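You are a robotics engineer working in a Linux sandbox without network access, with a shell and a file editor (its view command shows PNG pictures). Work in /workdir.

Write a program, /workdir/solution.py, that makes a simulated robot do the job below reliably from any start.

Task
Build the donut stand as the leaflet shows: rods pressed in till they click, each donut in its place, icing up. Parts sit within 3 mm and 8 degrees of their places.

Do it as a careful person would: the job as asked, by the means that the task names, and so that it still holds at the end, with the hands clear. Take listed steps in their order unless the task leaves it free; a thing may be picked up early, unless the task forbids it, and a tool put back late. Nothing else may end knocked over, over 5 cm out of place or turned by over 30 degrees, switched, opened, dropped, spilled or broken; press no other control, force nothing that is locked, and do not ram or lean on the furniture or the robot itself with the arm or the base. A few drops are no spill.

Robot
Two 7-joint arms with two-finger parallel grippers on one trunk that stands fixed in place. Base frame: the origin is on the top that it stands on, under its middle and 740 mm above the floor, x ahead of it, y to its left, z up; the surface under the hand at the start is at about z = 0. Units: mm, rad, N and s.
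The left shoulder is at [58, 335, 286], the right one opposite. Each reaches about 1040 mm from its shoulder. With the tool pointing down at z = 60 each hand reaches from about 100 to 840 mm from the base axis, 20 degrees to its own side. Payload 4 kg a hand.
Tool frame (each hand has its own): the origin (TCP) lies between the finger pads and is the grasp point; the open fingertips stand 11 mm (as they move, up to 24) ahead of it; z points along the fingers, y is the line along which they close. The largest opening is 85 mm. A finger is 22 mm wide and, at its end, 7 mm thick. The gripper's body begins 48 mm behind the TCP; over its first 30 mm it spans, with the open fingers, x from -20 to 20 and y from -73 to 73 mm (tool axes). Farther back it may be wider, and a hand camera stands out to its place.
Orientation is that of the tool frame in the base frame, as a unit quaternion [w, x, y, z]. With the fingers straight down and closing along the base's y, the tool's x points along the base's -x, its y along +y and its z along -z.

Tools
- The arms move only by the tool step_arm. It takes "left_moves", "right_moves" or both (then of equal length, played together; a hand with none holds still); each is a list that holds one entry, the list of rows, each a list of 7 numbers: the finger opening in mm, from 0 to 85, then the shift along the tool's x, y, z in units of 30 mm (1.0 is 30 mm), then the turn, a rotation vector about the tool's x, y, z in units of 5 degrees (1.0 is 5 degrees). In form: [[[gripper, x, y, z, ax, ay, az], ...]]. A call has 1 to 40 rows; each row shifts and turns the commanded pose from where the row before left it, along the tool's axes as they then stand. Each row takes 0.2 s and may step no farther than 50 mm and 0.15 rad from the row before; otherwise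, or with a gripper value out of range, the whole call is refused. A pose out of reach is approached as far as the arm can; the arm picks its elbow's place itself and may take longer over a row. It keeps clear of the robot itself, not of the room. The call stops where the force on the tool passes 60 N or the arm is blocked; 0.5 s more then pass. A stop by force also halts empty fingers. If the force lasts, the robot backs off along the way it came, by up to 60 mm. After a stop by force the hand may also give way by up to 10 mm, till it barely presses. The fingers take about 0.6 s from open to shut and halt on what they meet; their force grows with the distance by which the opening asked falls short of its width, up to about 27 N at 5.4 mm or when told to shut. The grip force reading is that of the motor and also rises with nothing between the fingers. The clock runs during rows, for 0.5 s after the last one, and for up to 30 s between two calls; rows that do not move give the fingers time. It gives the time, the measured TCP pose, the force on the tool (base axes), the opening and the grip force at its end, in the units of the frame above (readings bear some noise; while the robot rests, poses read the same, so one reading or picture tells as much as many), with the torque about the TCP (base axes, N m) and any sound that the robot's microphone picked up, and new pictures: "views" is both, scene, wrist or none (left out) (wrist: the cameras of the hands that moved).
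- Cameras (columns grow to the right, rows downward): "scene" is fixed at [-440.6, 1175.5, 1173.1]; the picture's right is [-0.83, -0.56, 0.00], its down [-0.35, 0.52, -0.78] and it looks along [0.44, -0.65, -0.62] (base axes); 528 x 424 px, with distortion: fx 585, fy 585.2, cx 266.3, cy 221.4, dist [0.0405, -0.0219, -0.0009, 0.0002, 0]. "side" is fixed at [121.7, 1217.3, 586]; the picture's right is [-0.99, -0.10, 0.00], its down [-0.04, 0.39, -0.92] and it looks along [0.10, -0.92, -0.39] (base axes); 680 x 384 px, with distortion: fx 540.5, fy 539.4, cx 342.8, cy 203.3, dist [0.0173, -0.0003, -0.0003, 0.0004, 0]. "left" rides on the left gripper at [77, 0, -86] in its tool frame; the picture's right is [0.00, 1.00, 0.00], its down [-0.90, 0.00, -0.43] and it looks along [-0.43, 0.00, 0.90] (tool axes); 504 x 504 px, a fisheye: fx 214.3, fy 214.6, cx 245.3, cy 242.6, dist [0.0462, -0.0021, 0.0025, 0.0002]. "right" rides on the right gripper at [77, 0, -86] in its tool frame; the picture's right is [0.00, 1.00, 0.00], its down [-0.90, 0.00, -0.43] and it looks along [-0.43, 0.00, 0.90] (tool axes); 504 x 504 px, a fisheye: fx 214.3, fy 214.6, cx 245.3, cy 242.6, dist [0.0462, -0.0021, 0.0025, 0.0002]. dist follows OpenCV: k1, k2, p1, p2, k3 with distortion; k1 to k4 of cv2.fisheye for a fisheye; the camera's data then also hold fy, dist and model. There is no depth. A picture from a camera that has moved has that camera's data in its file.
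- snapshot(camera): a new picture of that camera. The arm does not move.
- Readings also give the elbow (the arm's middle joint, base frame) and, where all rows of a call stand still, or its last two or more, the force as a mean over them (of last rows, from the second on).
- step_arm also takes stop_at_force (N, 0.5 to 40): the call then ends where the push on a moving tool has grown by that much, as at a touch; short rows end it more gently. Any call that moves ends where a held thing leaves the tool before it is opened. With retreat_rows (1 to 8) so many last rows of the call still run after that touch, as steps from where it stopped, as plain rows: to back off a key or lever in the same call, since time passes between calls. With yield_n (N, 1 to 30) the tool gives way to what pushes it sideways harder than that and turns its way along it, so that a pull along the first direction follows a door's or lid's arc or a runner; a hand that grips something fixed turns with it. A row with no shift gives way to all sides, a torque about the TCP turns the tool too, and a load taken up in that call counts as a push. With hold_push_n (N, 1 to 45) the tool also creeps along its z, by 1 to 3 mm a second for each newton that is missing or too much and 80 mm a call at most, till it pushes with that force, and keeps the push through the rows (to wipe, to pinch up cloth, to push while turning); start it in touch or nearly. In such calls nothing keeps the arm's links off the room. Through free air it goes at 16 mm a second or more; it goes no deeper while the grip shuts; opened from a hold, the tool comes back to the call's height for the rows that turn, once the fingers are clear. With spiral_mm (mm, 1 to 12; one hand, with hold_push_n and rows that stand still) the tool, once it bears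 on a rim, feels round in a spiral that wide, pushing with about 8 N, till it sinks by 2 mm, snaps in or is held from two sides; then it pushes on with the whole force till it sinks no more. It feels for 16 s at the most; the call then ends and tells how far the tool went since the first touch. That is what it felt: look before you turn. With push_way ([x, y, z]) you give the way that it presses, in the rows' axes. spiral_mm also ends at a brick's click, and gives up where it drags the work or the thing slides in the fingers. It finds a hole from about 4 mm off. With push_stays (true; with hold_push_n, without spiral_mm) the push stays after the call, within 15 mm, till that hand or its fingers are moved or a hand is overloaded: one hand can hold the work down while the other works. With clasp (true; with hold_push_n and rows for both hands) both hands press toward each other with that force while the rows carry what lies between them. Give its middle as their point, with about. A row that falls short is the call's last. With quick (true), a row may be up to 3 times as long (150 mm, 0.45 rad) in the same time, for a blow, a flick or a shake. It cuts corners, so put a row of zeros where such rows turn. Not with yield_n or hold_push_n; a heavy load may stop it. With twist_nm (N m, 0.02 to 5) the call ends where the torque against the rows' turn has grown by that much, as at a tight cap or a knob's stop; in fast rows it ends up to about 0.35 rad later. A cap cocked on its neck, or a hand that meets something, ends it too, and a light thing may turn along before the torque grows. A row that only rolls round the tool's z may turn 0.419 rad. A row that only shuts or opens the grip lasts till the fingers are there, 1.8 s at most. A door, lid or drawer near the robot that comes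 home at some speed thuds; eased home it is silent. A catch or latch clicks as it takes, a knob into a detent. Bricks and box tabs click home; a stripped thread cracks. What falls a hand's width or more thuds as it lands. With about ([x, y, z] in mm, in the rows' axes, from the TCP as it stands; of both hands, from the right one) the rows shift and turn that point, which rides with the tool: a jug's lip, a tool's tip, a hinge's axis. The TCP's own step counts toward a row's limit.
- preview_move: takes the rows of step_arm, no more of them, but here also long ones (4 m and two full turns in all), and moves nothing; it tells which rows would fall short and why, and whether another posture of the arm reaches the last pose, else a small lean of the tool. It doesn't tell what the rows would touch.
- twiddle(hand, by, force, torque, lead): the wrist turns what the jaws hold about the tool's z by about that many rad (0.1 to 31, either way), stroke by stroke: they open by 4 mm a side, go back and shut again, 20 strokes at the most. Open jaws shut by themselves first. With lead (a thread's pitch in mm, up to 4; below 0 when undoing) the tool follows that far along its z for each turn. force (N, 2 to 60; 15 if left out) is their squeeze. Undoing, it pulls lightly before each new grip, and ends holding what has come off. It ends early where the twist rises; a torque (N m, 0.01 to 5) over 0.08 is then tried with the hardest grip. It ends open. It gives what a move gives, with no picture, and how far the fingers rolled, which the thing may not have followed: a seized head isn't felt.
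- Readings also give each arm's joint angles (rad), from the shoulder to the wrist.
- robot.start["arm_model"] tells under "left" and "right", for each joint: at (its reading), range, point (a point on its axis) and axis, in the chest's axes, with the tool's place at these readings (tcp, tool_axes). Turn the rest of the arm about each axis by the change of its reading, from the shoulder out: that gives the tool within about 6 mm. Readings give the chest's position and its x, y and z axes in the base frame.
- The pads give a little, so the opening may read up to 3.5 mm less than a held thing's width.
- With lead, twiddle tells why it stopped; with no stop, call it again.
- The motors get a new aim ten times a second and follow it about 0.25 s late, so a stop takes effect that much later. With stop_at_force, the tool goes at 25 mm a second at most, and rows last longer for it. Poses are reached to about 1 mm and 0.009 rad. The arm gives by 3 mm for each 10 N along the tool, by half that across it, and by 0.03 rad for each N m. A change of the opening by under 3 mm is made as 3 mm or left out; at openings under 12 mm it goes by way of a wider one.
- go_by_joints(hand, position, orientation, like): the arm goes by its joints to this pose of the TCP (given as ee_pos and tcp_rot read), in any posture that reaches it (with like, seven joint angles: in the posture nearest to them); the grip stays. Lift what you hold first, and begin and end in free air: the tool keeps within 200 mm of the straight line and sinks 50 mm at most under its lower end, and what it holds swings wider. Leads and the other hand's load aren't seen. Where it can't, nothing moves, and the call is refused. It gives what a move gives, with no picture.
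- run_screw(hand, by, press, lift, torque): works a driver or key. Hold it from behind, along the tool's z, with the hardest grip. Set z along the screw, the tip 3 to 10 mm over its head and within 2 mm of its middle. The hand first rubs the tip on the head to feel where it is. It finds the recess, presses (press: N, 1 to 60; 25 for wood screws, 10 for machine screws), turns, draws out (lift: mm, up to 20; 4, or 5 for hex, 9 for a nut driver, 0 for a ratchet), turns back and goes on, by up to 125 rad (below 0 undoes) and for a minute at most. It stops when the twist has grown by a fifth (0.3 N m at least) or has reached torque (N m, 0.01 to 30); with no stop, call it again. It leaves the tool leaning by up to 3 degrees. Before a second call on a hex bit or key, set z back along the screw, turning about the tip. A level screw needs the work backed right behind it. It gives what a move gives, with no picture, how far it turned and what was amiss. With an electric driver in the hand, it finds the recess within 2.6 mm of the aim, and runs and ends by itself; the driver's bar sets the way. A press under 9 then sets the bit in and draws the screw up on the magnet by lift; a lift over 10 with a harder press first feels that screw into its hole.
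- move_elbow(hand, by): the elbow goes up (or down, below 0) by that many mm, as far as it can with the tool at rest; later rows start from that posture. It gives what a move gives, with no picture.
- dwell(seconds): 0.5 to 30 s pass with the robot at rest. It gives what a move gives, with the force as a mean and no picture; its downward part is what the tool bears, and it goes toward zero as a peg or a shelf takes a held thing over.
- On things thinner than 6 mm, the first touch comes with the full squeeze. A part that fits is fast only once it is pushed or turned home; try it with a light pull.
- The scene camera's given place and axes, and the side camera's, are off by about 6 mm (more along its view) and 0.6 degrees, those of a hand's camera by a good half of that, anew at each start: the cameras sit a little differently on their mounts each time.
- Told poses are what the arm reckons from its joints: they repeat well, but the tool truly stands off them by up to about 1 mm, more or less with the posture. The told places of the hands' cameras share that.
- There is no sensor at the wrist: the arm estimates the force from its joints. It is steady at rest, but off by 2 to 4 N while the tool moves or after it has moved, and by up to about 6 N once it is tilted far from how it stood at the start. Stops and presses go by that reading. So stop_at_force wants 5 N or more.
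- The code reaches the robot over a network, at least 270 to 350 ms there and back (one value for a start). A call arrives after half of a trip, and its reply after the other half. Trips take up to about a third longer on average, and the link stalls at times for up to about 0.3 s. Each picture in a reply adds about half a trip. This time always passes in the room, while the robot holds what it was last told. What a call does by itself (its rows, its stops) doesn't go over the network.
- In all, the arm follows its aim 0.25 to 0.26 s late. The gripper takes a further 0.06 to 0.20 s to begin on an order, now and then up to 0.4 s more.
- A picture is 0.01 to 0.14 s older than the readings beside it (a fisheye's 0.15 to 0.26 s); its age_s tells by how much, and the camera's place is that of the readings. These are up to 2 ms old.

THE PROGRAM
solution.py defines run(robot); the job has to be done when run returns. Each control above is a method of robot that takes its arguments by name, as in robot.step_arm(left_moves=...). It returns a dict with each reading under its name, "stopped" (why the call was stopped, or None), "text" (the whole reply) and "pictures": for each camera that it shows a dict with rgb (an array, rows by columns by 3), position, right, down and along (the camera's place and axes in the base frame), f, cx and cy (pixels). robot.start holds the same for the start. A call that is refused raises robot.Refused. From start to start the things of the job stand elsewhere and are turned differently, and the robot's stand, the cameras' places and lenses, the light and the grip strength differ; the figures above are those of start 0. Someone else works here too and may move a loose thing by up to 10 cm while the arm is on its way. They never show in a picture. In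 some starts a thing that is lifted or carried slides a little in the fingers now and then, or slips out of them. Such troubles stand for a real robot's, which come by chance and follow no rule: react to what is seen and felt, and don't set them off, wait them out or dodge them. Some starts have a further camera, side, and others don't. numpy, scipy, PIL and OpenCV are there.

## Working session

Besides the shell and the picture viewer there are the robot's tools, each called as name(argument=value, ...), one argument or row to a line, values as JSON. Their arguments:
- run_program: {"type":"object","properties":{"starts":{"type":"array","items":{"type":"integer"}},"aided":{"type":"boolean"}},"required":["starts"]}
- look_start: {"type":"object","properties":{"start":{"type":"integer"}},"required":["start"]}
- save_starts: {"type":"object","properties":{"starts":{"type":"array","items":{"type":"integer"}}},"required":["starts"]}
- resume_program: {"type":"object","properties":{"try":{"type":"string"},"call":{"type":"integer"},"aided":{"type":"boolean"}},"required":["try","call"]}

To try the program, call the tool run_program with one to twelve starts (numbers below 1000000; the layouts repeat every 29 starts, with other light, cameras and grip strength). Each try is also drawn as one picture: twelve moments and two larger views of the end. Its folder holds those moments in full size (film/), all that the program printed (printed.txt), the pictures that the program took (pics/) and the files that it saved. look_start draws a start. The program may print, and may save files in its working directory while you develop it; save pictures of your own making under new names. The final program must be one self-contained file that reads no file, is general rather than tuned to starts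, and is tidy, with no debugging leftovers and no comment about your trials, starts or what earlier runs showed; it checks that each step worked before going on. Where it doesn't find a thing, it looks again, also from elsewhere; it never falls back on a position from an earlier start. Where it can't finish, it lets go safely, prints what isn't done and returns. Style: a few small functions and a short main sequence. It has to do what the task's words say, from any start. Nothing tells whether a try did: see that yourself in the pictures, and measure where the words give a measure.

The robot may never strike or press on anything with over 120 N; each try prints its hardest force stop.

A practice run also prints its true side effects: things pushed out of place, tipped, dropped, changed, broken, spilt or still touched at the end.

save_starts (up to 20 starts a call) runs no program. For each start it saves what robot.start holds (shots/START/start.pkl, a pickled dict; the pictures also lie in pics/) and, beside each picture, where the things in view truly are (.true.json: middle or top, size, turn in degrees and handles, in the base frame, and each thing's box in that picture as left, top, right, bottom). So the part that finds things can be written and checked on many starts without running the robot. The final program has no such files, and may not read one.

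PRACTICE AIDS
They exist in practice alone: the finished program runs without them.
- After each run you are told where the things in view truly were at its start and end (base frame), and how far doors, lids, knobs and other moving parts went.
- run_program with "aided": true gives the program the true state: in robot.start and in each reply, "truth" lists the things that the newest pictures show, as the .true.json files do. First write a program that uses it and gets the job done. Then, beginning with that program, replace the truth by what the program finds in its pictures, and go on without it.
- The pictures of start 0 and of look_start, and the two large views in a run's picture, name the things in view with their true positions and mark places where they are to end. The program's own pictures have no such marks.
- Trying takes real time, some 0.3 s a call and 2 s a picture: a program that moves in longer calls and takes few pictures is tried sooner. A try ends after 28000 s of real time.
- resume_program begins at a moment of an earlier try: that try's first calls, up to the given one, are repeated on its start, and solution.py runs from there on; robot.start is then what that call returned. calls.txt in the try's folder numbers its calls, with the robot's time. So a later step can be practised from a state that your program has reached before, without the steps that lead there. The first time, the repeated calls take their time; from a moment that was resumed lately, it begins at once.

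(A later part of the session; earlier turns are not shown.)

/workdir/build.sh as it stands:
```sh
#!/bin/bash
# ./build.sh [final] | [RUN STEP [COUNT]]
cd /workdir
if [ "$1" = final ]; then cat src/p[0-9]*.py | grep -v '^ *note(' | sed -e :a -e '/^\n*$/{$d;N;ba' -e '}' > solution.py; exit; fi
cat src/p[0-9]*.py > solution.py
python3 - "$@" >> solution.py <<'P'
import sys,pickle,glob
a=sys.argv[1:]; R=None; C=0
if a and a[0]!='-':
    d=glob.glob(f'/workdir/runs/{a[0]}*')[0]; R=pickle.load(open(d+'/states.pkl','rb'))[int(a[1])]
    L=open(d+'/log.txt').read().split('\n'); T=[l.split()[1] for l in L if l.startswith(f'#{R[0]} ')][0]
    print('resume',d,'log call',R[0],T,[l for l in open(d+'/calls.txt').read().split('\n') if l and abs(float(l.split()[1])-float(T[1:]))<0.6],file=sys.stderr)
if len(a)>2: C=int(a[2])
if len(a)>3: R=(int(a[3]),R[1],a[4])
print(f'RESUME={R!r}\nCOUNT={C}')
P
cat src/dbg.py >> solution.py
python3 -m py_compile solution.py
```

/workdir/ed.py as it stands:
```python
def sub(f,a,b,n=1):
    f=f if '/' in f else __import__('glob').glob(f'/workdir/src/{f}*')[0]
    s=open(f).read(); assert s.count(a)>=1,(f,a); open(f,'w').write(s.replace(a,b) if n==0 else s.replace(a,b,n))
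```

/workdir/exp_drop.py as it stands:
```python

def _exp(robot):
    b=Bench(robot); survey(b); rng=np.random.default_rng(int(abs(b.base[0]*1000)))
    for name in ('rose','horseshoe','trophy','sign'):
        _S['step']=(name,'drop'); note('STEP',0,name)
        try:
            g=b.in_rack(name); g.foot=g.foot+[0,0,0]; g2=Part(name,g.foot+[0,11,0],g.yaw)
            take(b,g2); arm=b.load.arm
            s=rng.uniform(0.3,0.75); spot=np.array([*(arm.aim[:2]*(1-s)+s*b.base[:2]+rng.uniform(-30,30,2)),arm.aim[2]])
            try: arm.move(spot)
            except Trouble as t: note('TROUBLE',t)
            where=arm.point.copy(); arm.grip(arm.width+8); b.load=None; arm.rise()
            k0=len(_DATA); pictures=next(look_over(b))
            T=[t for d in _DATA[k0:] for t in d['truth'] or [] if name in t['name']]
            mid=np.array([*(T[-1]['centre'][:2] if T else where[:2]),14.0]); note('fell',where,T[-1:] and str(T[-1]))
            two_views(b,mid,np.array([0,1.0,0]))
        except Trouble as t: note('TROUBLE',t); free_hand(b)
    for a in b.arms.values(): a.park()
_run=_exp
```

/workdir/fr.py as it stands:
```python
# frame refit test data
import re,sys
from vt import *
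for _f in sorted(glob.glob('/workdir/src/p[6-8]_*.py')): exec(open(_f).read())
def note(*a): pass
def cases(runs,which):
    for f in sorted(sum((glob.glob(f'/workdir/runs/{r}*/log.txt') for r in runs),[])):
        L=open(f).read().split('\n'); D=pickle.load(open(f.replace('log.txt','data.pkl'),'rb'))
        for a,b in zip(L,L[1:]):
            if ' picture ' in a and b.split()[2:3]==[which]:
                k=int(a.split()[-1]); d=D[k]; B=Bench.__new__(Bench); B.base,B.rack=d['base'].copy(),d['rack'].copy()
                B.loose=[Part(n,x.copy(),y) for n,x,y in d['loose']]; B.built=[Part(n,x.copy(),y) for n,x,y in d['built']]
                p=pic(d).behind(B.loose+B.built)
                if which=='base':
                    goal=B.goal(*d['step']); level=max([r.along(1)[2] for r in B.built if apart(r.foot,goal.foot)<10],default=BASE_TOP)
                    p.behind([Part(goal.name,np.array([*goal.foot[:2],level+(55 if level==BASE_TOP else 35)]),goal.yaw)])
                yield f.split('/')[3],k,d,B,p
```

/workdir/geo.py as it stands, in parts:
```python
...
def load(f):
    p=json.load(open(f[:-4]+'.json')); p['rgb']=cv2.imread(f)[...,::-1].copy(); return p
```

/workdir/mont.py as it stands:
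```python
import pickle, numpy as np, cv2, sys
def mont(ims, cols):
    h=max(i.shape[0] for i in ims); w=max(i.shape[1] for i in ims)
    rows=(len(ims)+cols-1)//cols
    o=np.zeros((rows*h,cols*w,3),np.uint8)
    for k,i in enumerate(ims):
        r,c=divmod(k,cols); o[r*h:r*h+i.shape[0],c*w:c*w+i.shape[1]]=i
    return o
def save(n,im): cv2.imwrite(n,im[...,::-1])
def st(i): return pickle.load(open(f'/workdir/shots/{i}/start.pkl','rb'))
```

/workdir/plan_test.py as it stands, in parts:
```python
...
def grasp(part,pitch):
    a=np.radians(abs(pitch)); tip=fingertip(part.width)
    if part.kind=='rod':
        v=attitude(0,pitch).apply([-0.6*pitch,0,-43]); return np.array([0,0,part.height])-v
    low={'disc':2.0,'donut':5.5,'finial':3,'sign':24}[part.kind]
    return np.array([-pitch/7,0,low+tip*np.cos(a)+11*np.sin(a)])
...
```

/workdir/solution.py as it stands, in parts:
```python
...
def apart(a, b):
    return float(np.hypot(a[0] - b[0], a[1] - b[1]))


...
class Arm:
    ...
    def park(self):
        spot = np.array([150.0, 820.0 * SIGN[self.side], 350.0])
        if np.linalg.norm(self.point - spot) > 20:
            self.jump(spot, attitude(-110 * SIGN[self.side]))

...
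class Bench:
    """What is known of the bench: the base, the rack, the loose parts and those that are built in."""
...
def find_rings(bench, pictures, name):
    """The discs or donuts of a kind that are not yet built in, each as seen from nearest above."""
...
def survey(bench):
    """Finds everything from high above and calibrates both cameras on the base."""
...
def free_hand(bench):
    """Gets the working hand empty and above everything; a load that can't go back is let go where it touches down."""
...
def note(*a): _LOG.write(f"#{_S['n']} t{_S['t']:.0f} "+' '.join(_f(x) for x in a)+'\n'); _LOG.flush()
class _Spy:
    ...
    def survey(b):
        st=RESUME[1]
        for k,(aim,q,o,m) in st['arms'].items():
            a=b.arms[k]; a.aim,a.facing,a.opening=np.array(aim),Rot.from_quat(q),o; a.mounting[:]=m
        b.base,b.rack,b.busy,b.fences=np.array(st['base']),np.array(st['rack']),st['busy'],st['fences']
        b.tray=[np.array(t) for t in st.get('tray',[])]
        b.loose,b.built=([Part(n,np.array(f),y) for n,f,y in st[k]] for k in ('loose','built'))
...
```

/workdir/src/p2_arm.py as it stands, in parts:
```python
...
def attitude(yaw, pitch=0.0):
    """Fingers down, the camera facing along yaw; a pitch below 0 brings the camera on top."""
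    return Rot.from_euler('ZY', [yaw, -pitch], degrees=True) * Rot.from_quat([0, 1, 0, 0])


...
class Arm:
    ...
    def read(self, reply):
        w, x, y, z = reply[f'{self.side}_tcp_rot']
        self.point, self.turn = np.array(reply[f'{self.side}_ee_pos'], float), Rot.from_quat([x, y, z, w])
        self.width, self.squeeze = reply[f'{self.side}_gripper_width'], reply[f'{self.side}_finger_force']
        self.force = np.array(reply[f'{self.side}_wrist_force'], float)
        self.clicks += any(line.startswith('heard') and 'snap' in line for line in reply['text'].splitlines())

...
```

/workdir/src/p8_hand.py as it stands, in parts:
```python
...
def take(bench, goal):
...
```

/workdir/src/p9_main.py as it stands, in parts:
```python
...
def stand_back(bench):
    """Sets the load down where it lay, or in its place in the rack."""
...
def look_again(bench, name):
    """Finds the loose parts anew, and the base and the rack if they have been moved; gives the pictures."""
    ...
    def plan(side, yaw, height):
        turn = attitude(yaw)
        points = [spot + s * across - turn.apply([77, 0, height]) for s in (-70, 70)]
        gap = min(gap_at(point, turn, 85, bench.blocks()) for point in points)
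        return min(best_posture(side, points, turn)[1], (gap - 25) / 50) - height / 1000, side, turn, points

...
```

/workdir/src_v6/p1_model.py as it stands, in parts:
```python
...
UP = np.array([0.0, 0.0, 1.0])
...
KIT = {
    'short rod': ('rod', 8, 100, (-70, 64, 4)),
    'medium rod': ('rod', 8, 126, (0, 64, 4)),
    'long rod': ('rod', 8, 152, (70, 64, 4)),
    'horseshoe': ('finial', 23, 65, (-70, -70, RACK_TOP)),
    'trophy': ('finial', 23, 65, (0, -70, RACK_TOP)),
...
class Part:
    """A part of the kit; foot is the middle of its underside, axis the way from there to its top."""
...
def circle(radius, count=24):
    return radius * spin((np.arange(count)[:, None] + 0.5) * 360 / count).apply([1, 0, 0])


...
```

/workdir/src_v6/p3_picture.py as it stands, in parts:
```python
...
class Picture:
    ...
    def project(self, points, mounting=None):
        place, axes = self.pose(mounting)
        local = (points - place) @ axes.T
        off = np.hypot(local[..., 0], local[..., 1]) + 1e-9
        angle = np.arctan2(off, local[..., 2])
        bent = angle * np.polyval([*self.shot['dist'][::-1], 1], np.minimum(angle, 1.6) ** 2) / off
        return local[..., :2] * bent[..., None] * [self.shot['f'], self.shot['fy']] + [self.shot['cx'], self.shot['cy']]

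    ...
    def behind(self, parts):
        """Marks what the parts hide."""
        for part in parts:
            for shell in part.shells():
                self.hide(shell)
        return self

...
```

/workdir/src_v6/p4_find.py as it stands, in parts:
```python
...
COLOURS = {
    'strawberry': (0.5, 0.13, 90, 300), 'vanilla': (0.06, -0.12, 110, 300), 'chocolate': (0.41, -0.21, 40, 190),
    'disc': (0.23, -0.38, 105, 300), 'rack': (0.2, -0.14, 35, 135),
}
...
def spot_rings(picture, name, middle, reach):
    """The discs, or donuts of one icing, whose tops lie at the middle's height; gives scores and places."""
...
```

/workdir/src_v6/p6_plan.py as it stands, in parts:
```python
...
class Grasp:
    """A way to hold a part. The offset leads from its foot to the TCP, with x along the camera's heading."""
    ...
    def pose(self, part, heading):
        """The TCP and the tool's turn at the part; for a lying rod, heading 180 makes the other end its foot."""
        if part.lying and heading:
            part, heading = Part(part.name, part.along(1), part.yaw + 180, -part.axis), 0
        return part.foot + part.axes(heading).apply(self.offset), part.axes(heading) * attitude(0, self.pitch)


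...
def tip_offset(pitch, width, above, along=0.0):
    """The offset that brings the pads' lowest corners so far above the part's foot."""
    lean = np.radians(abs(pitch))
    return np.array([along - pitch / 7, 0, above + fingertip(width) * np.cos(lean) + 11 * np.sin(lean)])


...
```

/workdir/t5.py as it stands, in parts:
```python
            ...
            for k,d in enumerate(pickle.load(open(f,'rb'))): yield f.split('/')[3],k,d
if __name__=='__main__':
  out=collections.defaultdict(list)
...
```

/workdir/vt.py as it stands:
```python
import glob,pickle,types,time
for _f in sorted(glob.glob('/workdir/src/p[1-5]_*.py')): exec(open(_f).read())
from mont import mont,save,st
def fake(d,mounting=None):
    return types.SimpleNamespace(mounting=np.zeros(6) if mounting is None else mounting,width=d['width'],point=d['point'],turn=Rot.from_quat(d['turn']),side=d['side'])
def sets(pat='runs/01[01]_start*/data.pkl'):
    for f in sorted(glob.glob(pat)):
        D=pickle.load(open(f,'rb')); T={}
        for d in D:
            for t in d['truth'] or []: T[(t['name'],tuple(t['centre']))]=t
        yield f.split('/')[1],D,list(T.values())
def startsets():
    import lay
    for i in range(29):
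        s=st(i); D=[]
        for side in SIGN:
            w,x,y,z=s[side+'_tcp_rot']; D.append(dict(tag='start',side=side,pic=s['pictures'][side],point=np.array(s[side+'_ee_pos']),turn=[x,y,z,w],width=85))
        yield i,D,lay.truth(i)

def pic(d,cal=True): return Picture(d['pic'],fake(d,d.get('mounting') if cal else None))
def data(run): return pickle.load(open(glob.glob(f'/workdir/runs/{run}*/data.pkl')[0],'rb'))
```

run_program(
  starts=[1,2,3,4,5,6],
  aided=true,
)

```text
start 1: the program ran to its end; ended at 482 s after 201 calls; force stops 0; side effects: none; picture: runs/039_start1/film.png
truly, at the start (base frame, mm): marble base middle [266.0, -164.0, 12.0], turned 18.0 degrees; oak disc middle [330.0, -381.0, 26.0], turned -84.0 degrees; strawberry ring donut middle [209.0, 213.0, 18.0], turned -124.0 degrees; vanilla ring donut middle [288.0, 220.0, 18.0], turned -77.0 degrees; chocolate ring donut middle [131.0, 207.0, 18.0], turned -30.0 degrees; horseshoe finial middle [260.0, -393.0, 52.0], turned -84.0 degrees; oak disc middle [338.0, -455.0, 26.0], turned -84.0 degrees; chocolate ring donut middle [137.0, 128.0, 18.0], turned 158.0 degrees; strawberry ring donut middle [216.0, 135.0, 18.0], turned -155.0 degrees; vanilla ring donut middle [295.0, 141.0, 18.0], turned -108.0 degrees; strawberry ring donut middle [223.0, 56.0, 18.0], turned -61.0 degrees; trophy finial middle [268.0, -463.0, 51.0], turned -84.0 degrees; oak disc middle [346.0, -530.0, 26.0], turned -84.0 degrees; vanilla ring donut middle [302.0, 63.0, 18.0], turned 127.0 degrees; chocolate ring donut middle [144.0, 49.0, 18.0], turned 174.0 degrees; rose finial middle [275.0, -533.0, 51.0], turned -84.0 degrees
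truly, at the end (base frame, mm): marble base middle [266.0, -164.0, 12.0], turned 18.0 degrees; oak disc middle [329.0, -381.0, 26.0], turned -84.0 degrees; strawberry ring donut middle [209.0, 213.0, 18.0], turned -124.0 degrees; vanilla ring donut middle [288.0, 220.0, 18.0], turned -77.0 degrees; chocolate ring donut middle [131.0, 207.0, 18.0], turned -30.0 degrees; horseshoe finial middle [264.0, -200.0, 56.0], turned -85.0 degrees; oak disc middle [337.0, -455.0, 26.0], turned -84.0 degrees; chocolate ring donut middle [137.0, 128.0, 18.0], turned 158.0 degrees; strawberry ring donut middle [216.0, 135.0, 18.0], turned -155.0 degrees; vanilla ring donut middle [295.0, 141.0, 18.0], turned -108.0 degrees; strawberry ring donut middle [223.0, 56.0, 18.0], turned -61.0 degrees; trophy finial middle [246.0, -259.0, 31.0], turned -87.0 degrees; oak disc middle [345.0, -530.0, 26.0], turned -84.0 degrees; vanilla ring donut middle [302.0, 63.0, 18.0], turned 127.0 degrees; chocolate ring donut middle [144.0, 49.0, 18.0], turned 174.0 degrees; rose finial middle [257.0, -300.0, 31.0], turned -84.0 degrees

start 2: the program ran to its end; ended at 472 s after 199 calls; force stops 0; side effects: none; picture: runs/039_start2/film.png
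truly, at the start (base frame, mm): marble base middle [228.0, 44.0, 12.0], turned -29.0 degrees; oak disc middle [265.0, -191.0, 26.0], turned -73.0 degrees; strawberry ring donut middle [294.0, 405.0, 18.0], turned -133.0 degrees; vanilla ring donut middle [372.0, 399.0, 18.0], turned -86.0 degrees; chocolate ring donut middle [215.0, 411.0, 18.0], turned -39.0 degrees; horseshoe finial middle [200.0, -216.0, 52.0], turned -73.0 degrees; oak disc middle [287.0, -262.0, 26.0], turned -73.0 degrees; chocolate ring donut middle [209.0, 332.0, 18.0], turned 149.0 degrees; strawberry ring donut middle [288.0, 326.0, 18.0], turned -164.0 degrees; vanilla ring donut middle [367.0, 320.0, 18.0], turned -117.0 degrees; strawberry ring donut middle [282.0, 247.0, 18.0], turned -70.0 degrees; trophy finial middle [221.0, -283.0, 51.0], turned -73.0 degrees; oak disc middle [310.0, -334.0, 26.0], turned -73.0 degrees; vanilla ring donut middle [361.0, 242.0, 18.0], turned 118.0 degrees; chocolate ring donut middle [203.0, 253.0, 18.0], turned 165.0 degrees; rose finial middle [242.0, -350.0, 51.0], turned -73.0 degrees
truly, at the end (base frame, mm): marble base middle [228.0, 44.0, 12.0], turned -29.0 degrees; oak disc middle [264.0, -191.0, 26.0], turned -73.0 degrees; strawberry ring donut middle [294.0, 405.0, 18.0], turned -133.0 degrees; vanilla ring donut middle [372.0, 399.0, 18.0], turned -86.0 degrees; chocolate ring donut middle [215.0, 411.0, 18.0], turned -39.0 degrees; horseshoe finial middle [179.0, -130.0, 32.0], turned -81.0 degrees; oak disc middle [287.0, -262.0, 26.0], turned -73.0 degrees; chocolate ring donut middle [209.0, 332.0, 18.0], turned 149.0 degrees; strawberry ring donut middle [288.0, 326.0, 18.0], turned -164.0 degrees; vanilla ring donut middle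 [367.0, 320.0, 18.0], turned -117.0 degrees; strawberry ring donut middle [282.0, 247.0, 18.0], turned -70.0 degrees; trophy finial middle [252.0, -4.0, 34.0], turned -21.0 degrees; oak disc middle [309.0, -334.0, 26.0], turned -73.0 degrees; vanilla ring donut middle [361.0, 242.0, 18.0], turned 118.0 degrees; chocolate ring donut middle [203.0, 253.0, 18.0], turned 165.0 degrees; rose finial middle [238.0, -138.0, 31.0], turned -74.0 degrees

start 3: the program ran to its end; ended at 498 s after 202 calls; force stops 0; side effects: none; picture: runs/039_start3/film.png
truly, at the start (base frame, mm): marble base middle [277.0, -353.0, 12.0], turned -87.0 degrees; oak disc middle [262.0, -557.0, 26.0], turned -90.0 degrees; strawberry ring donut middle [320.0, 14.0, 18.0], turned -129.0 degrees; vanilla ring donut middle [399.0, 14.0, 18.0], turned -82.0 degrees; chocolate ring donut middle [241.0, 14.0, 18.0], turned -35.0 degrees; horseshoe finial middle [192.0, -563.0, 52.0], turned -90.0 degrees; oak disc middle [263.0, -632.0, 26.0], turned -90.0 degrees; chocolate ring donut middle [241.0, -65.0, 18.0], turned 153.0 degrees; strawberry ring donut middle [320.0, -65.0, 18.0], turned -160.0 degrees; vanilla ring donut middle [399.0, -65.0, 18.0], turned -113.0 degrees; strawberry ring donut middle [320.0, -144.0, 18.0], turned -66.0 degrees; trophy finial middle [193.0, -633.0, 51.0], turned -90.0 degrees; oak disc middle [263.0, -707.0, 26.0], turned -90.0 degrees; vanilla ring donut middle [399.0, -144.0, 18.0], turned 122.0 degrees; chocolate ring donut middle [241.0, -144.0, 18.0], turned 169.0 degrees; rose finial middle [193.0, -703.0, 51.0], turned -90.0 degrees
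truly, at the end (base frame, mm): marble base middle [277.0, -353.0, 12.0], turned -87.0 degrees; oak disc middle [262.0, -557.0, 26.0], turned -89.0 degrees; strawberry ring donut middle [320.0, 14.0, 18.0], turned -129.0 degrees; vanilla ring donut middle [399.0, 14.0, 18.0], turned -82.0 degrees; chocolate ring donut middle [241.0, 14.0, 18.0], turned -35.0 degrees; horseshoe finial middle [203.0, -381.0, 21.0], turned 119.0 degrees; oak disc middle [263.0, -632.0, 26.0], turned -90.0 degrees; chocolate ring donut middle [241.0, -65.0, 18.0], turned 153.0 degrees; strawberry ring donut middle [320.0, -65.0, 18.0], turned -160.0 degrees; vanilla ring donut middle [399.0, -65.0, 18.0], turned -113.0 degrees; strawberry ring donut middle [320.0, -144.0, 18.0], turned -66.0 degrees; trophy finial middle [232.0, -501.0, 39.0], turned -77.0 degrees; oak disc middle [263.0, -707.0, 26.0], turned -90.0 degrees; vanilla ring donut middle [399.0, -144.0, 18.0], turned 122.0 degrees; chocolate ring donut middle [241.0, -144.0, 18.0], turned 169.0 degrees; rose finial middle [180.0, -494.0, 8.0], turned -135.0 degrees

start 4: the program ran to its end; ended at 443 s after 187 calls; force stops 0; side effects: none; picture: runs/039_start4/film.png
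truly, at the start (base frame, mm): marble base middle [233.0, -538.0, 12.0], turned 19.0 degrees; oak disc middle [317.0, -778.0, 26.0], turned -119.0 degrees; strawberry ring donut middle [303.0, -199.0, 18.0], turned -124.0 degrees; vanilla ring donut middle [381.0, -191.0, 18.0], turned -77.0 degrees; chocolate ring donut middle [224.0, -206.0, 18.0], turned -30.0 degrees; horseshoe finial middle [253.0, -749.0, 52.0], turned -119.0 degrees; oak disc middle [281.0, -844.0, 26.0], turned -119.0 degrees; chocolate ring donut middle [231.0, -285.0, 18.0], turned 158.0 degrees; strawberry ring donut middle [310.0, -277.0, 18.0], turned -155.0 degrees; vanilla ring donut middle [388.0, -270.0, 18.0], turned -108.0 degrees; strawberry ring donut middle [317.0, -356.0, 18.0], turned -61.0 degrees; trophy finial middle [220.0, -810.0, 51.0], turned -119.0 degrees; oak disc middle [245.0, -910.0, 26.0], turned -119.0 degrees; vanilla ring donut middle [396.0, -349.0, 18.0], turned 127.0 degrees; chocolate ring donut middle [238.0, -363.0, 18.0], turned 174.0 degrees; rose finial middle [186.0, -872.0, 51.0], turned -119.0 degrees
truly, at the end (base frame, mm): marble base middle [233.0, -538.0, 12.0], turned 19.0 degrees; oak disc middle [317.0, -778.0, 26.0], turned -119.0 degrees; strawberry ring donut middle [303.0, -199.0, 18.0], turned -124.0 degrees; vanilla ring donut middle [381.0, -191.0, 18.0], turned -77.0 degrees; chocolate ring donut middle [224.0, -206.0, 18.0], turned -30.0 degrees; horseshoe finial middle [294.0, -668.0, 10.0], turned -126.0 degrees; oak disc middle [281.0, -844.0, 26.0], turned -119.0 degrees; chocolate ring donut middle [231.0, -285.0, 18.0], turned 158.0 degrees; strawberry ring donut middle [310.0, -277.0, 18.0], turned -155.0 degrees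; vanilla ring donut middle [388.0, -270.0, 18.0], turned -108.0 degrees; strawberry ring donut middle [317.0, -356.0, 18.0], turned -61.0 degrees; trophy finial middle [207.0, -713.0, 51.0], turned -119.0 degrees; oak disc middle [244.0, -910.0, 26.0], turned -119.0 degrees; vanilla ring donut middle [396.0, -349.0, 18.0], turned 127.0 degrees; chocolate ring donut middle [238.0, -363.0, 18.0], turned 174.0 degrees; rose finial middle [289.0, -604.0, 14.0], turned 109.0 degrees

start 5: the program ran to its end; ended at 491 s after 202 calls; force stops 0; side effects: none; picture: runs/039_start5/film.png
truly, at the start (base frame, mm): marble base middle [236.0, -374.0, 12.0], turned 88.0 degrees; oak disc middle [271.0, -606.0, 26.0], turned -99.0 degrees; strawberry ring donut middle [242.0, 9.0, 18.0], turned -134.0 degrees; vanilla ring donut middle [321.0, 3.0, 18.0], turned -87.0 degrees; chocolate ring donut middle [163.0, 15.0, 18.0], turned -40.0 degrees; horseshoe finial middle [201.0, -599.0, 52.0], turned -99.0 degrees; oak disc middle [259.0, -680.0, 26.0], turned -99.0 degrees; chocolate ring donut middle [157.0, -64.0, 18.0], turned 148.0 degrees; strawberry ring donut middle [236.0, -70.0, 18.0], turned -165.0 degrees; vanilla ring donut middle [315.0, -76.0, 18.0], turned -118.0 degrees; strawberry ring donut middle [230.0, -149.0, 18.0], turned -71.0 degrees; trophy finial middle [189.0, -668.0, 51.0], turned -99.0 degrees; oak disc middle [247.0, -754.0, 26.0], turned -99.0 degrees; vanilla ring donut middle [308.0, -155.0, 18.0], turned 117.0 degrees; chocolate ring donut middle [151.0, -142.0, 18.0], turned 164.0 degrees; rose finial middle [178.0, -738.0, 51.0], turned -99.0 degrees
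truly, at the end (base frame, mm): marble base middle [236.0, -374.0, 12.0], turned 88.0 degrees; oak disc middle [271.0, -606.0, 26.0], turned -99.0 degrees; strawberry ring donut middle [242.0, 9.0, 18.0], turned -134.0 degrees; vanilla ring donut middle [321.0, 3.0, 18.0], turned -87.0 degrees; chocolate ring donut middle [163.0, 15.0, 18.0], turned -40.0 degrees; horseshoe finial middle [219.0, -464.0, 56.0], turned -153.0 degrees; oak disc middle [259.0, -680.0, 26.0], turned -99.0 degrees; chocolate ring donut middle [157.0, -64.0, 18.0], turned 148.0 degrees; strawberry ring donut middle [236.0, -70.0, 18.0], turned -165.0 degrees; vanilla ring donut middle [315.0, -76.0, 18.0], turned -118.0 degrees; strawberry ring donut middle [230.0, -149.0, 18.0], turned -71.0 degrees; trophy finial middle [213.0, -557.0, 20.0], turned -4.0 degrees; oak disc middle [247.0, -754.0, 26.0], turned -99.0 degrees; vanilla ring donut middle [308.0, -155.0, 18.0], turned 117.0 degrees; chocolate ring donut middle [151.0, -142.0, 18.0], turned 164.0 degrees; rose finial middle [266.0, -554.0, 15.0], turned -128.0 degrees

start 6: the program ran to its end; ended at 487 s after 199 calls; force stops 0; side effects: none; picture: runs/039_start6/film.png
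truly, at the start (base frame, mm): marble base middle [193.0, 34.0, 12.0], turned -116.0 degrees; oak disc middle [314.0, -196.0, 26.0], turned -85.0 degrees; strawberry ring donut middle [304.0, 424.0, 18.0], turned -130.0 degrees; vanilla ring donut middle [383.0, 423.0, 18.0], turned -83.0 degrees; chocolate ring donut middle [225.0, 426.0, 18.0], turned -36.0 degrees; horseshoe finial middle [244.0, -207.0, 52.0], turned -85.0 degrees; oak disc middle [320.0, -271.0, 26.0], turned -85.0 degrees; chocolate ring donut middle [223.0, 347.0, 18.0], turned 152.0 degrees; strawberry ring donut middle [302.0, 345.0, 18.0], turned -161.0 degrees; vanilla ring donut middle [381.0, 344.0, 18.0], turned -114.0 degrees; strawberry ring donut middle [301.0, 266.0, 18.0], turned -67.0 degrees; trophy finial middle [250.0, -276.0, 51.0], turned -85.0 degrees; oak disc middle [326.0, -345.0, 26.0], turned -85.0 degrees; vanilla ring donut middle [380.0, 265.0, 18.0], turned 121.0 degrees; chocolate ring donut middle [222.0, 268.0, 18.0], turned 168.0 degrees; rose finial middle [256.0, -347.0, 51.0], turned -85.0 degrees
truly, at the end (base frame, mm): marble base middle [193.0, 34.0, 12.0], turned -116.0 degrees; oak disc middle [314.0, -196.0, 26.0], turned -85.0 degrees; strawberry ring donut middle [304.0, 424.0, 18.0], turned -130.0 degrees; vanilla ring donut middle [383.0, 423.0, 18.0], turned -83.0 degrees; chocolate ring donut middle [225.0, 426.0, 18.0], turned -36.0 degrees; horseshoe finial middle [255.0, -143.0, 10.0], turned -108.0 degrees; oak disc middle [320.0, -271.0, 26.0], turned -85.0 degrees; chocolate ring donut middle [223.0, 347.0, 18.0], turned 152.0 degrees; strawberry ring donut middle [302.0, 345.0, 18.0], turned -161.0 degrees; vanilla ring donut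 middle [381.0, 344.0, 18.0], turned -114.0 degrees; strawberry ring donut middle [301.0, 266.0, 18.0], turned -67.0 degrees; trophy finial middle [141.0, -144.0, 8.0], turned -92.0 degrees; oak disc middle [326.0, -345.0, 26.0], turned -85.0 degrees; vanilla ring donut middle [380.0, 265.0, 18.0], turned 121.0 degrees; chocolate ring donut middle [222.0, 268.0, 18.0], turned 168.0 degrees; rose finial middle [202.0, -52.0, 55.0], turned -85.0 degrees
```

```bash
cd /workdir
cat > d1.py <<'E'
import sys,re
from vt import *
from PIL import Image
def drops(runs):
    for f in sorted(sum((glob.glob(f'/workdir/runs/{r}*/log.txt') for r in runs),[])):
        D=pickle.load(open(f.replace('log.txt','data.pkl'),'rb')); L=open(f).read().split('\n')
        for i,l in enumerate(L):
            if ' fell ' in l:
                n=int(l.split()[0][1:]); hi=[d for d in D if d['n']<=n][-3:]; name=hi[0]['step'][0]
                near=[d for d in D if d['n']>n and d['step'][0]==name][:2]
                T=[t for d in hi+near for t in d['truth'] or [] if name in t['name']]
                where=np.array([float(x) for x in re.findall(r'-?\d+\.\d+',l)[:3]])
                yield f.split('/')[3],name,hi,near,T[-1] if T else None,where
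if __name__=='__main__':
    ims=[]
    for run,name,hi,near,T,where in drops(sys.argv[1:]):
        print(run,name,len(near),T and (T['centre'],T['yaw'],T['tilt']))
        mid=np.array([*(T['centre'][:2] if T else where[:2]),14.0])
        for d in (near or hi)[:2]:
            _,rgb,_=pic(d).plan(mid,70,1.0); ims.append((255*(np.clip(rgb,0,255)/255)**0.8).astype(np.uint8)[::-1])
    Image.fromarray(mont(ims,8)).save('v/a.png')
E
python3 d1.py 039
```

```text
039_start1 rose 2 ([257.0, -300.0, 31.0], -84.0, 0)
039_start1 horseshoe 2 ([264.0, -200.0, 56.0], -85.0, 0)
039_start1 trophy 2 ([246.0, -259.0, 31.0], -87.0, 0)
039_start1 sign 2 None
039_start2 rose 2 ([238.0, -138.0, 31.0], -74.0, 0)
039_start2 horseshoe 2 ([179.0, -130.0, 32.0], -81.0, 0)
039_start2 trophy 2 ([252.0, -4.0, 34.0], -21.0, 93)
039_start2 sign 2 None
039_start3 rose 2 ([186.0, -493.0, 8.0], -144.0, 101)
039_start3 horseshoe 2 ([203.0, -381.0, 21.0], 119.0, 70)
039_start3 trophy 2 ([232.0, -501.0, 39.0], -76.0, 49)
039_start3 sign 2 None
039_start4 rose 2 ([289.0, -604.0, 14.0], 109.0, 86)
039_start4 horseshoe 2 ([294.0, -668.0, 10.0], -126.0, 95)
039_start4 trophy 2 ([207.0, -713.0, 51.0], -118.0, 0)
039_start4 sign 2 None
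039_start5 rose 2 ([265.0, -554.0, 16.0], -140.0, 81)
039_start5 horseshoe 2 ([219.0, -465.0, 56.0], -98.0, 0)
039_start5 trophy 2 ([228.0, -515.0, 55.0], -99.0, 0)
039_start5 sign 2 None
039_start6 rose 2 ([202.0, -52.0, 55.0], -85.0, 0)
039_start6 horseshoe 2 ([195.0, -113.0, 56.0], -84.0, 0)
039_start6 trophy 2 ([141.0, -144.0, 8.0], -92.0, 101)
039_start6 sign 2 None
```

View /workdir/v/a.png

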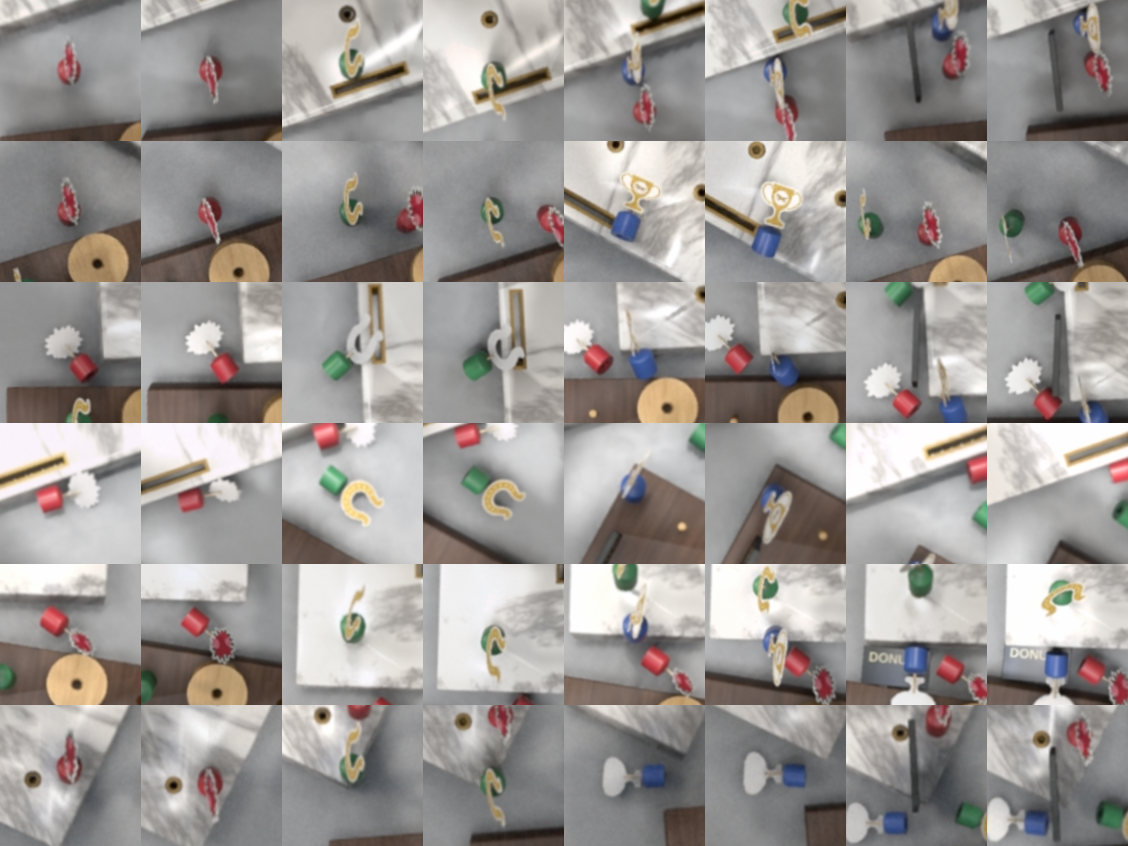

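```bash
cd /workdir && cat > t12.py <<'E'
from fr import *
D=data('038_start23')
for k in (86,89,92,95,98,101):
    p=pic(D[k]); rgb,seen=p.read(p.project(np.array([261.,440,26])+np.vstack([circle(r,24) for r in (12,16,20)]))[None])
    l=np.log(rgb[0]+3); c=l[:,::2]-l[:,1:2]; print(k,seen.mean(),np.percentile(c,[15,50,85],axis=0).round(2).T.tolist(),np.percentile(rgb[0].max(1),[10,50,90]).round())
COLOURS['dough']=(0.42,-0.72,90,300); KIT['dough']=('donut',54,26,None)
for k in (86,89,92,95,98,101):
    p=pic(D[k]); print(k,[(round(float(s),2),x.round().tolist()) for s,x in spot_rings(p,'dough',np.array([270,p.pose()[0][1],26]),300)])
for f in sorted(glob.glob('runs/03[89]*/data.pkl')):
    D=pickle.load(open(f,'rb')); out=[]
    for d in D[:3]:
        p=pic(d); out+=[round(float(s),2) for s,x in spot_rings(p,'dough',np.array([270,p.pose()[0][1],26]),300)]
    print(f[5:-9],out,end='; ')
E
timeout 500 python3 t12.py
```

```text
86 1.0 [[0.26, 0.35, 0.43], [-0.71, -0.49, -0.34]] [201. 239. 256.]
89 1.0 [[0.32, 0.37, 0.4], [-0.66, -0.55, -0.44]] [209. 227. 248.]
92 1.0 [[0.28, 0.34, 0.39], [-0.6, -0.5, -0.36]] [191. 216. 244.]
95 1.0 [[0.32, 0.36, 0.41], [-0.65, -0.53, -0.43]] [195. 223. 241.]
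98 1.0 [[0.24, 0.34, 0.38], [-0.58, -0.49, -0.35]] [215. 239. 258.]
101 1.0 [[0.31, 0.35, 0.39], [-0.65, -0.5, -0.4]] [200. 228. 246.]
86 [(0.61, [261.0, 439.0, 26.0])]
89 [(0.65, [262.0, 438.0, 26.0])]
92 [(0.4, [262.0, 439.0, 26.0])]
95 []
98 [(0.64, [262.0, 439.0, 26.0])]
101 []
038_start12 []; 038_start20 []; 038_start21 []; 038_start22 []; 038_start23 []; 038_start24 []; 038_start25 []; 038_start26 []; 038_start27 []; 038_start8 []; 039_start1 []; 039_start2 []; 039_start3 []; 039_start4 [0.33]; 039_start5 []; 039_start6 []; 
```

```bash
cd /workdir && python3 - <<'E'
from ed import sub
sub('p1',"""    'vanilla': ('donut', 54, 26, None),
}""","""    'vanilla': ('donut', 54, 26, None),
    'dough': ('donut', 54, 26, None),  # any donut that lies icing down
}""")
sub('p4',"""    'disc': (0.23, -0.38, 105, 300), 'rack'""","""    'dough': (0.36, -0.53, 90, 300), 'disc': (0.23, -0.38, 105, 300), 'rack'""")
sub('p7',"""    for name in ('disc', 'chocolate', 'strawberry', 'vanilla'):""","""    for name in ('disc' if done.count('disc') < 3 else 'dough', 'chocolate', 'strawberry', 'vanilla'):""")
sub('p6',"""    above = 2 if part.kind == 'disc' else 3
    return [Grasp(p, tip_offset(p, part.width, above), part.width, 13, cost=cost)
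            for p, cost in ((-36, 0), (-28, 0.1), (0, 0.2), (-15, 0.3))]
""","""    costs = {-60: 0} if part.name == 'dough' else {-36: 0, -28: 0.1, 0: 0.2, -15: 0.3}
    return [Grasp(p, tip_offset(p, part.width, 2 if part.kind == 'disc' else 3), part.width, 13, cost=cost)
            for p, cost in costs.items()]
""")
sub('p9','''def make_good(bench, name, place):
    """Looks again after a mishap. A fallen rod is stood back in the rack; else it is there, or loose in its bush."""
    pictures = look_again(bench, name)
''','''def turn_over(bench, donut):
    """Takes a donut with the hand leaning one way; leaning the other way, it stands it on its rim to tip over."""
    take(bench, donut)
    load, lean = bench.load, attitude(0, 47)
    middle = load.inside + attitude(0, load.grasp.pitch).inv().apply(donut.height / 2 * UP)
    load.inside = middle - lean.inv().apply((donut.width / 2 + 1) * UP)
    load.grasp = Grasp(47, -lean.apply(load.inside), donut.width, 30)
    stand_back(bench)


def make_good(bench, name, place):
    """Looks again after a mishap. A fallen rod is stood back in the rack; else it is there, or loose in its bush."""
    pictures = look_again(bench, name)
    for donut in [part for part in bench.loose if part.name == 'dough'][:1]:
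        turn_over(bench, donut)
        look_again(bench, name)
''')
E
cat > t12.py <<'E'
from fr import *
for f in sorted(glob.glob('runs/038*/data.pkl')):
    D=pickle.load(open(f,'rb')); out=[]
    for k,d in enumerate(D):
        if abs(d['point'][2]-330)<2 and len(d['built'])>=6 and k<103:
            p=pic(d).behind([Part(n,x.copy(),y) for n,x,y in d['built']]); out+=[(k,round(float(s),2),x[:2].round().tolist()) for s,x in spot_rings(p,'dough',np.array([270,p.pose()[0][1],26]),300)]
    print(f[5:-9],out)
E
timeout 500 python3 t12.py
```

```text
038_start12 []
038_start20 [(87, 0.32, [387.0, 482.0])]
038_start21 []
038_start22 [(94, 0.35, [390.0, 631.0]), (98, 0.38, [392.0, 634.0])]
038_start23 [(89, 0.89, [262.0, 438.0]), (92, 0.92, [262.0, 439.0]), (98, 0.94, [262.0, 439.0])]
038_start24 []
038_start25 []
038_start26 [(89, 0.33, [392.0, 631.0]), (93, 0.34, [392.0, 631.0])]
038_start27 []
038_start8 []
```

```bash
cd /workdir && cat > exp_flip.py <<'E'

_grasps=grasps; _ts=take_stock
def grasps(part):
    if _S.get('flip'): return [Grasp(-60, tip_offset(-60, 54, 3), 54, 13)]
    return _grasps(part)
def take_stock(b,pictures):
    if not _S.get('on'): return _ts(b,pictures)
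    _ts(b,pictures); discs=[p for p in b.loose if p.name=='disc']
    b.loose+=[p for p in find_rings(b,pictures,'dough') if all(apart(p.foot,d.foot)>30 for d in discs)]
    note('names',str([p.name[:3] for p in b.loose if p.kind=='donut'])); return len(b.loose)==19
def _tilts(k0):
    T={(t['name'][:3],tuple(t['centre']),t['tilt']) for d in _DATA[k0:] for t in d['truth'] or [] if 'donut' in t['name'] and t['tilt']>3}
    note('TILTS',str(T))
def _exp(robot):
    b=Bench(robot); survey(b); _S['on']=1
    for name in ('strawberry','chocolate'):
        _S['step']=(name,'flip'); note('STEP',0,name)
        try:
            _S['flip']=1; turn_over(b,[p for p in b.loose if p.name==name][0]); _S['flip']=0
            k0=len(_DATA); look_again(b,name); _tilts(k0)
            for d in [p for p in b.loose if p.name=='dough'][:1]:
                turn_over(b,d); k0=len(_DATA); look_again(b,name); _tilts(k0)
        except Trouble as t: note('TROUBLE',t); free_hand(b)
    for a in b.arms.values(): a.park()
_run=_exp
E
./build.sh - 0 0 && cat exp_flip.py >> solution.py && python3 -m py_compile solution.py && echo ok
```

```text
ok
```

run_program(
  starts=[1,2],
  aided=true,
)

```text
start 1: the program ran to its end; ended at 210 s after 78 calls; force stops 0; side effects: none; picture: runs/040_start1/film.png
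truly, at the start (base frame, mm): marble base middle [266.0, -164.0, 12.0], turned 18.0 degrees; oak disc middle [330.0, -381.0, 26.0], turned -84.0 degrees; strawberry ring donut middle [209.0, 213.0, 18.0], turned -124.0 degrees; vanilla ring donut middle [288.0, 220.0, 18.0], turned -77.0 degrees; chocolate ring donut middle [131.0, 207.0, 18.0], turned -30.0 degrees; horseshoe finial middle [260.0, -393.0, 52.0], turned -84.0 degrees; oak disc middle [338.0, -455.0, 26.0], turned -84.0 degrees; chocolate ring donut middle [137.0, 128.0, 18.0], turned 158.0 degrees; strawberry ring donut middle [216.0, 135.0, 18.0], turned -155.0 degrees; vanilla ring donut middle [295.0, 141.0, 18.0], turned -108.0 degrees; strawberry ring donut middle [223.0, 56.0, 18.0], turned -61.0 degrees; trophy finial middle [268.0, -463.0, 51.0], turned -84.0 degrees; oak disc middle [346.0, -530.0, 26.0], turned -84.0 degrees; vanilla ring donut middle [302.0, 63.0, 18.0], turned 127.0 degrees; chocolate ring donut middle [144.0, 49.0, 18.0], turned 174.0 degrees; rose finial middle [275.0, -533.0, 51.0], turned -84.0 degrees
truly, at the end (base frame, mm): marble base middle [266.0, -164.0, 12.0], turned 18.0 degrees; oak disc middle [330.0, -381.0, 26.0], turned -84.0 degrees; strawberry ring donut middle [209.0, 213.0, 18.0], turned -124.0 degrees; vanilla ring donut middle [288.0, 220.0, 18.0], turned -77.0 degrees; chocolate ring donut middle [131.0, 207.0, 18.0], turned -30.0 degrees; horseshoe finial middle [260.0, -393.0, 52.0], turned -84.0 degrees; oak disc middle [338.0, -455.0, 26.0], turned -84.0 degrees; chocolate ring donut middle [137.0, 128.0, 18.0], turned 158.0 degrees; strawberry ring donut middle [216.0, 135.0, 18.0], turned -155.0 degrees; vanilla ring donut middle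 [295.0, 141.0, 18.0], turned -108.0 degrees; strawberry ring donut middle [223.0, 56.0, 18.0], turned -61.0 degrees; trophy finial middle [268.0, -463.0, 51.0], turned -84.0 degrees; oak disc middle [346.0, -530.0, 26.0], turned -84.0 degrees; vanilla ring donut middle [302.0, 63.0, 18.0], turned 127.0 degrees; chocolate ring donut middle [144.0, 49.0, 18.0], turned 174.0 degrees; rose finial middle [275.0, -533.0, 51.0], turned -84.0 degrees

start 2: the program ran to its end; ended at 358 s after 143 calls; force stops 0; side effects: none; picture: runs/040_start2/film.png
truly, at the start (base frame, mm): marble base middle [228.0, 44.0, 12.0], turned -29.0 degrees; oak disc middle [265.0, -191.0, 26.0], turned -73.0 degrees; strawberry ring donut middle [294.0, 405.0, 18.0], turned -133.0 degrees; vanilla ring donut middle [372.0, 399.0, 18.0], turned -86.0 degrees; chocolate ring donut middle [215.0, 411.0, 18.0], turned -39.0 degrees; horseshoe finial middle [200.0, -216.0, 52.0], turned -73.0 degrees; oak disc middle [287.0, -262.0, 26.0], turned -73.0 degrees; chocolate ring donut middle [209.0, 332.0, 18.0], turned 149.0 degrees; strawberry ring donut middle [288.0, 326.0, 18.0], turned -164.0 degrees; vanilla ring donut middle [367.0, 320.0, 18.0], turned -117.0 degrees; strawberry ring donut middle [282.0, 247.0, 18.0], turned -70.0 degrees; trophy finial middle [221.0, -283.0, 51.0], turned -73.0 degrees; oak disc middle [310.0, -334.0, 26.0], turned -73.0 degrees; vanilla ring donut middle [361.0, 242.0, 18.0], turned 118.0 degrees; chocolate ring donut middle [203.0, 253.0, 18.0], turned 165.0 degrees; rose finial middle [242.0, -350.0, 51.0], turned -73.0 degrees
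truly, at the end (base frame, mm): marble base middle [228.0, 44.0, 12.0], turned -29.0 degrees; oak disc middle [265.0, -191.0, 26.0], turned -73.0 degrees; strawberry ring donut middle [293.0, 408.0, 18.0], turned -133.0 degrees; vanilla ring donut middle [372.0, 402.0, 18.0], turned -86.0 degrees; chocolate ring donut middle [214.0, 413.0, 18.0], turned -39.0 degrees; horseshoe finial middle [200.0, -216.0, 52.0], turned -73.0 degrees; oak disc middle [287.0, -262.0, 26.0], turned -73.0 degrees; chocolate ring donut middle [209.0, 334.0, 18.0], turned 149.0 degrees; strawberry ring donut middle [288.0, 329.0, 18.0], turned -164.0 degrees; vanilla ring donut middle [367.0, 323.0, 18.0], turned -117.0 degrees; strawberry ring donut middle [276.0, 226.0, 20.0], turned 91.0 degrees; trophy finial middle [221.0, -283.0, 51.0], turned -73.0 degrees; oak disc middle [310.0, -334.0, 26.0], turned -73.0 degrees; vanilla ring donut middle [364.0, 244.0, 18.0], turned 121.0 degrees; chocolate ring donut middle [204.0, 256.0, 18.0], turned 165.0 degrees; rose finial middle [242.0, -350.0, 51.0], turned -73.0 degrees
```

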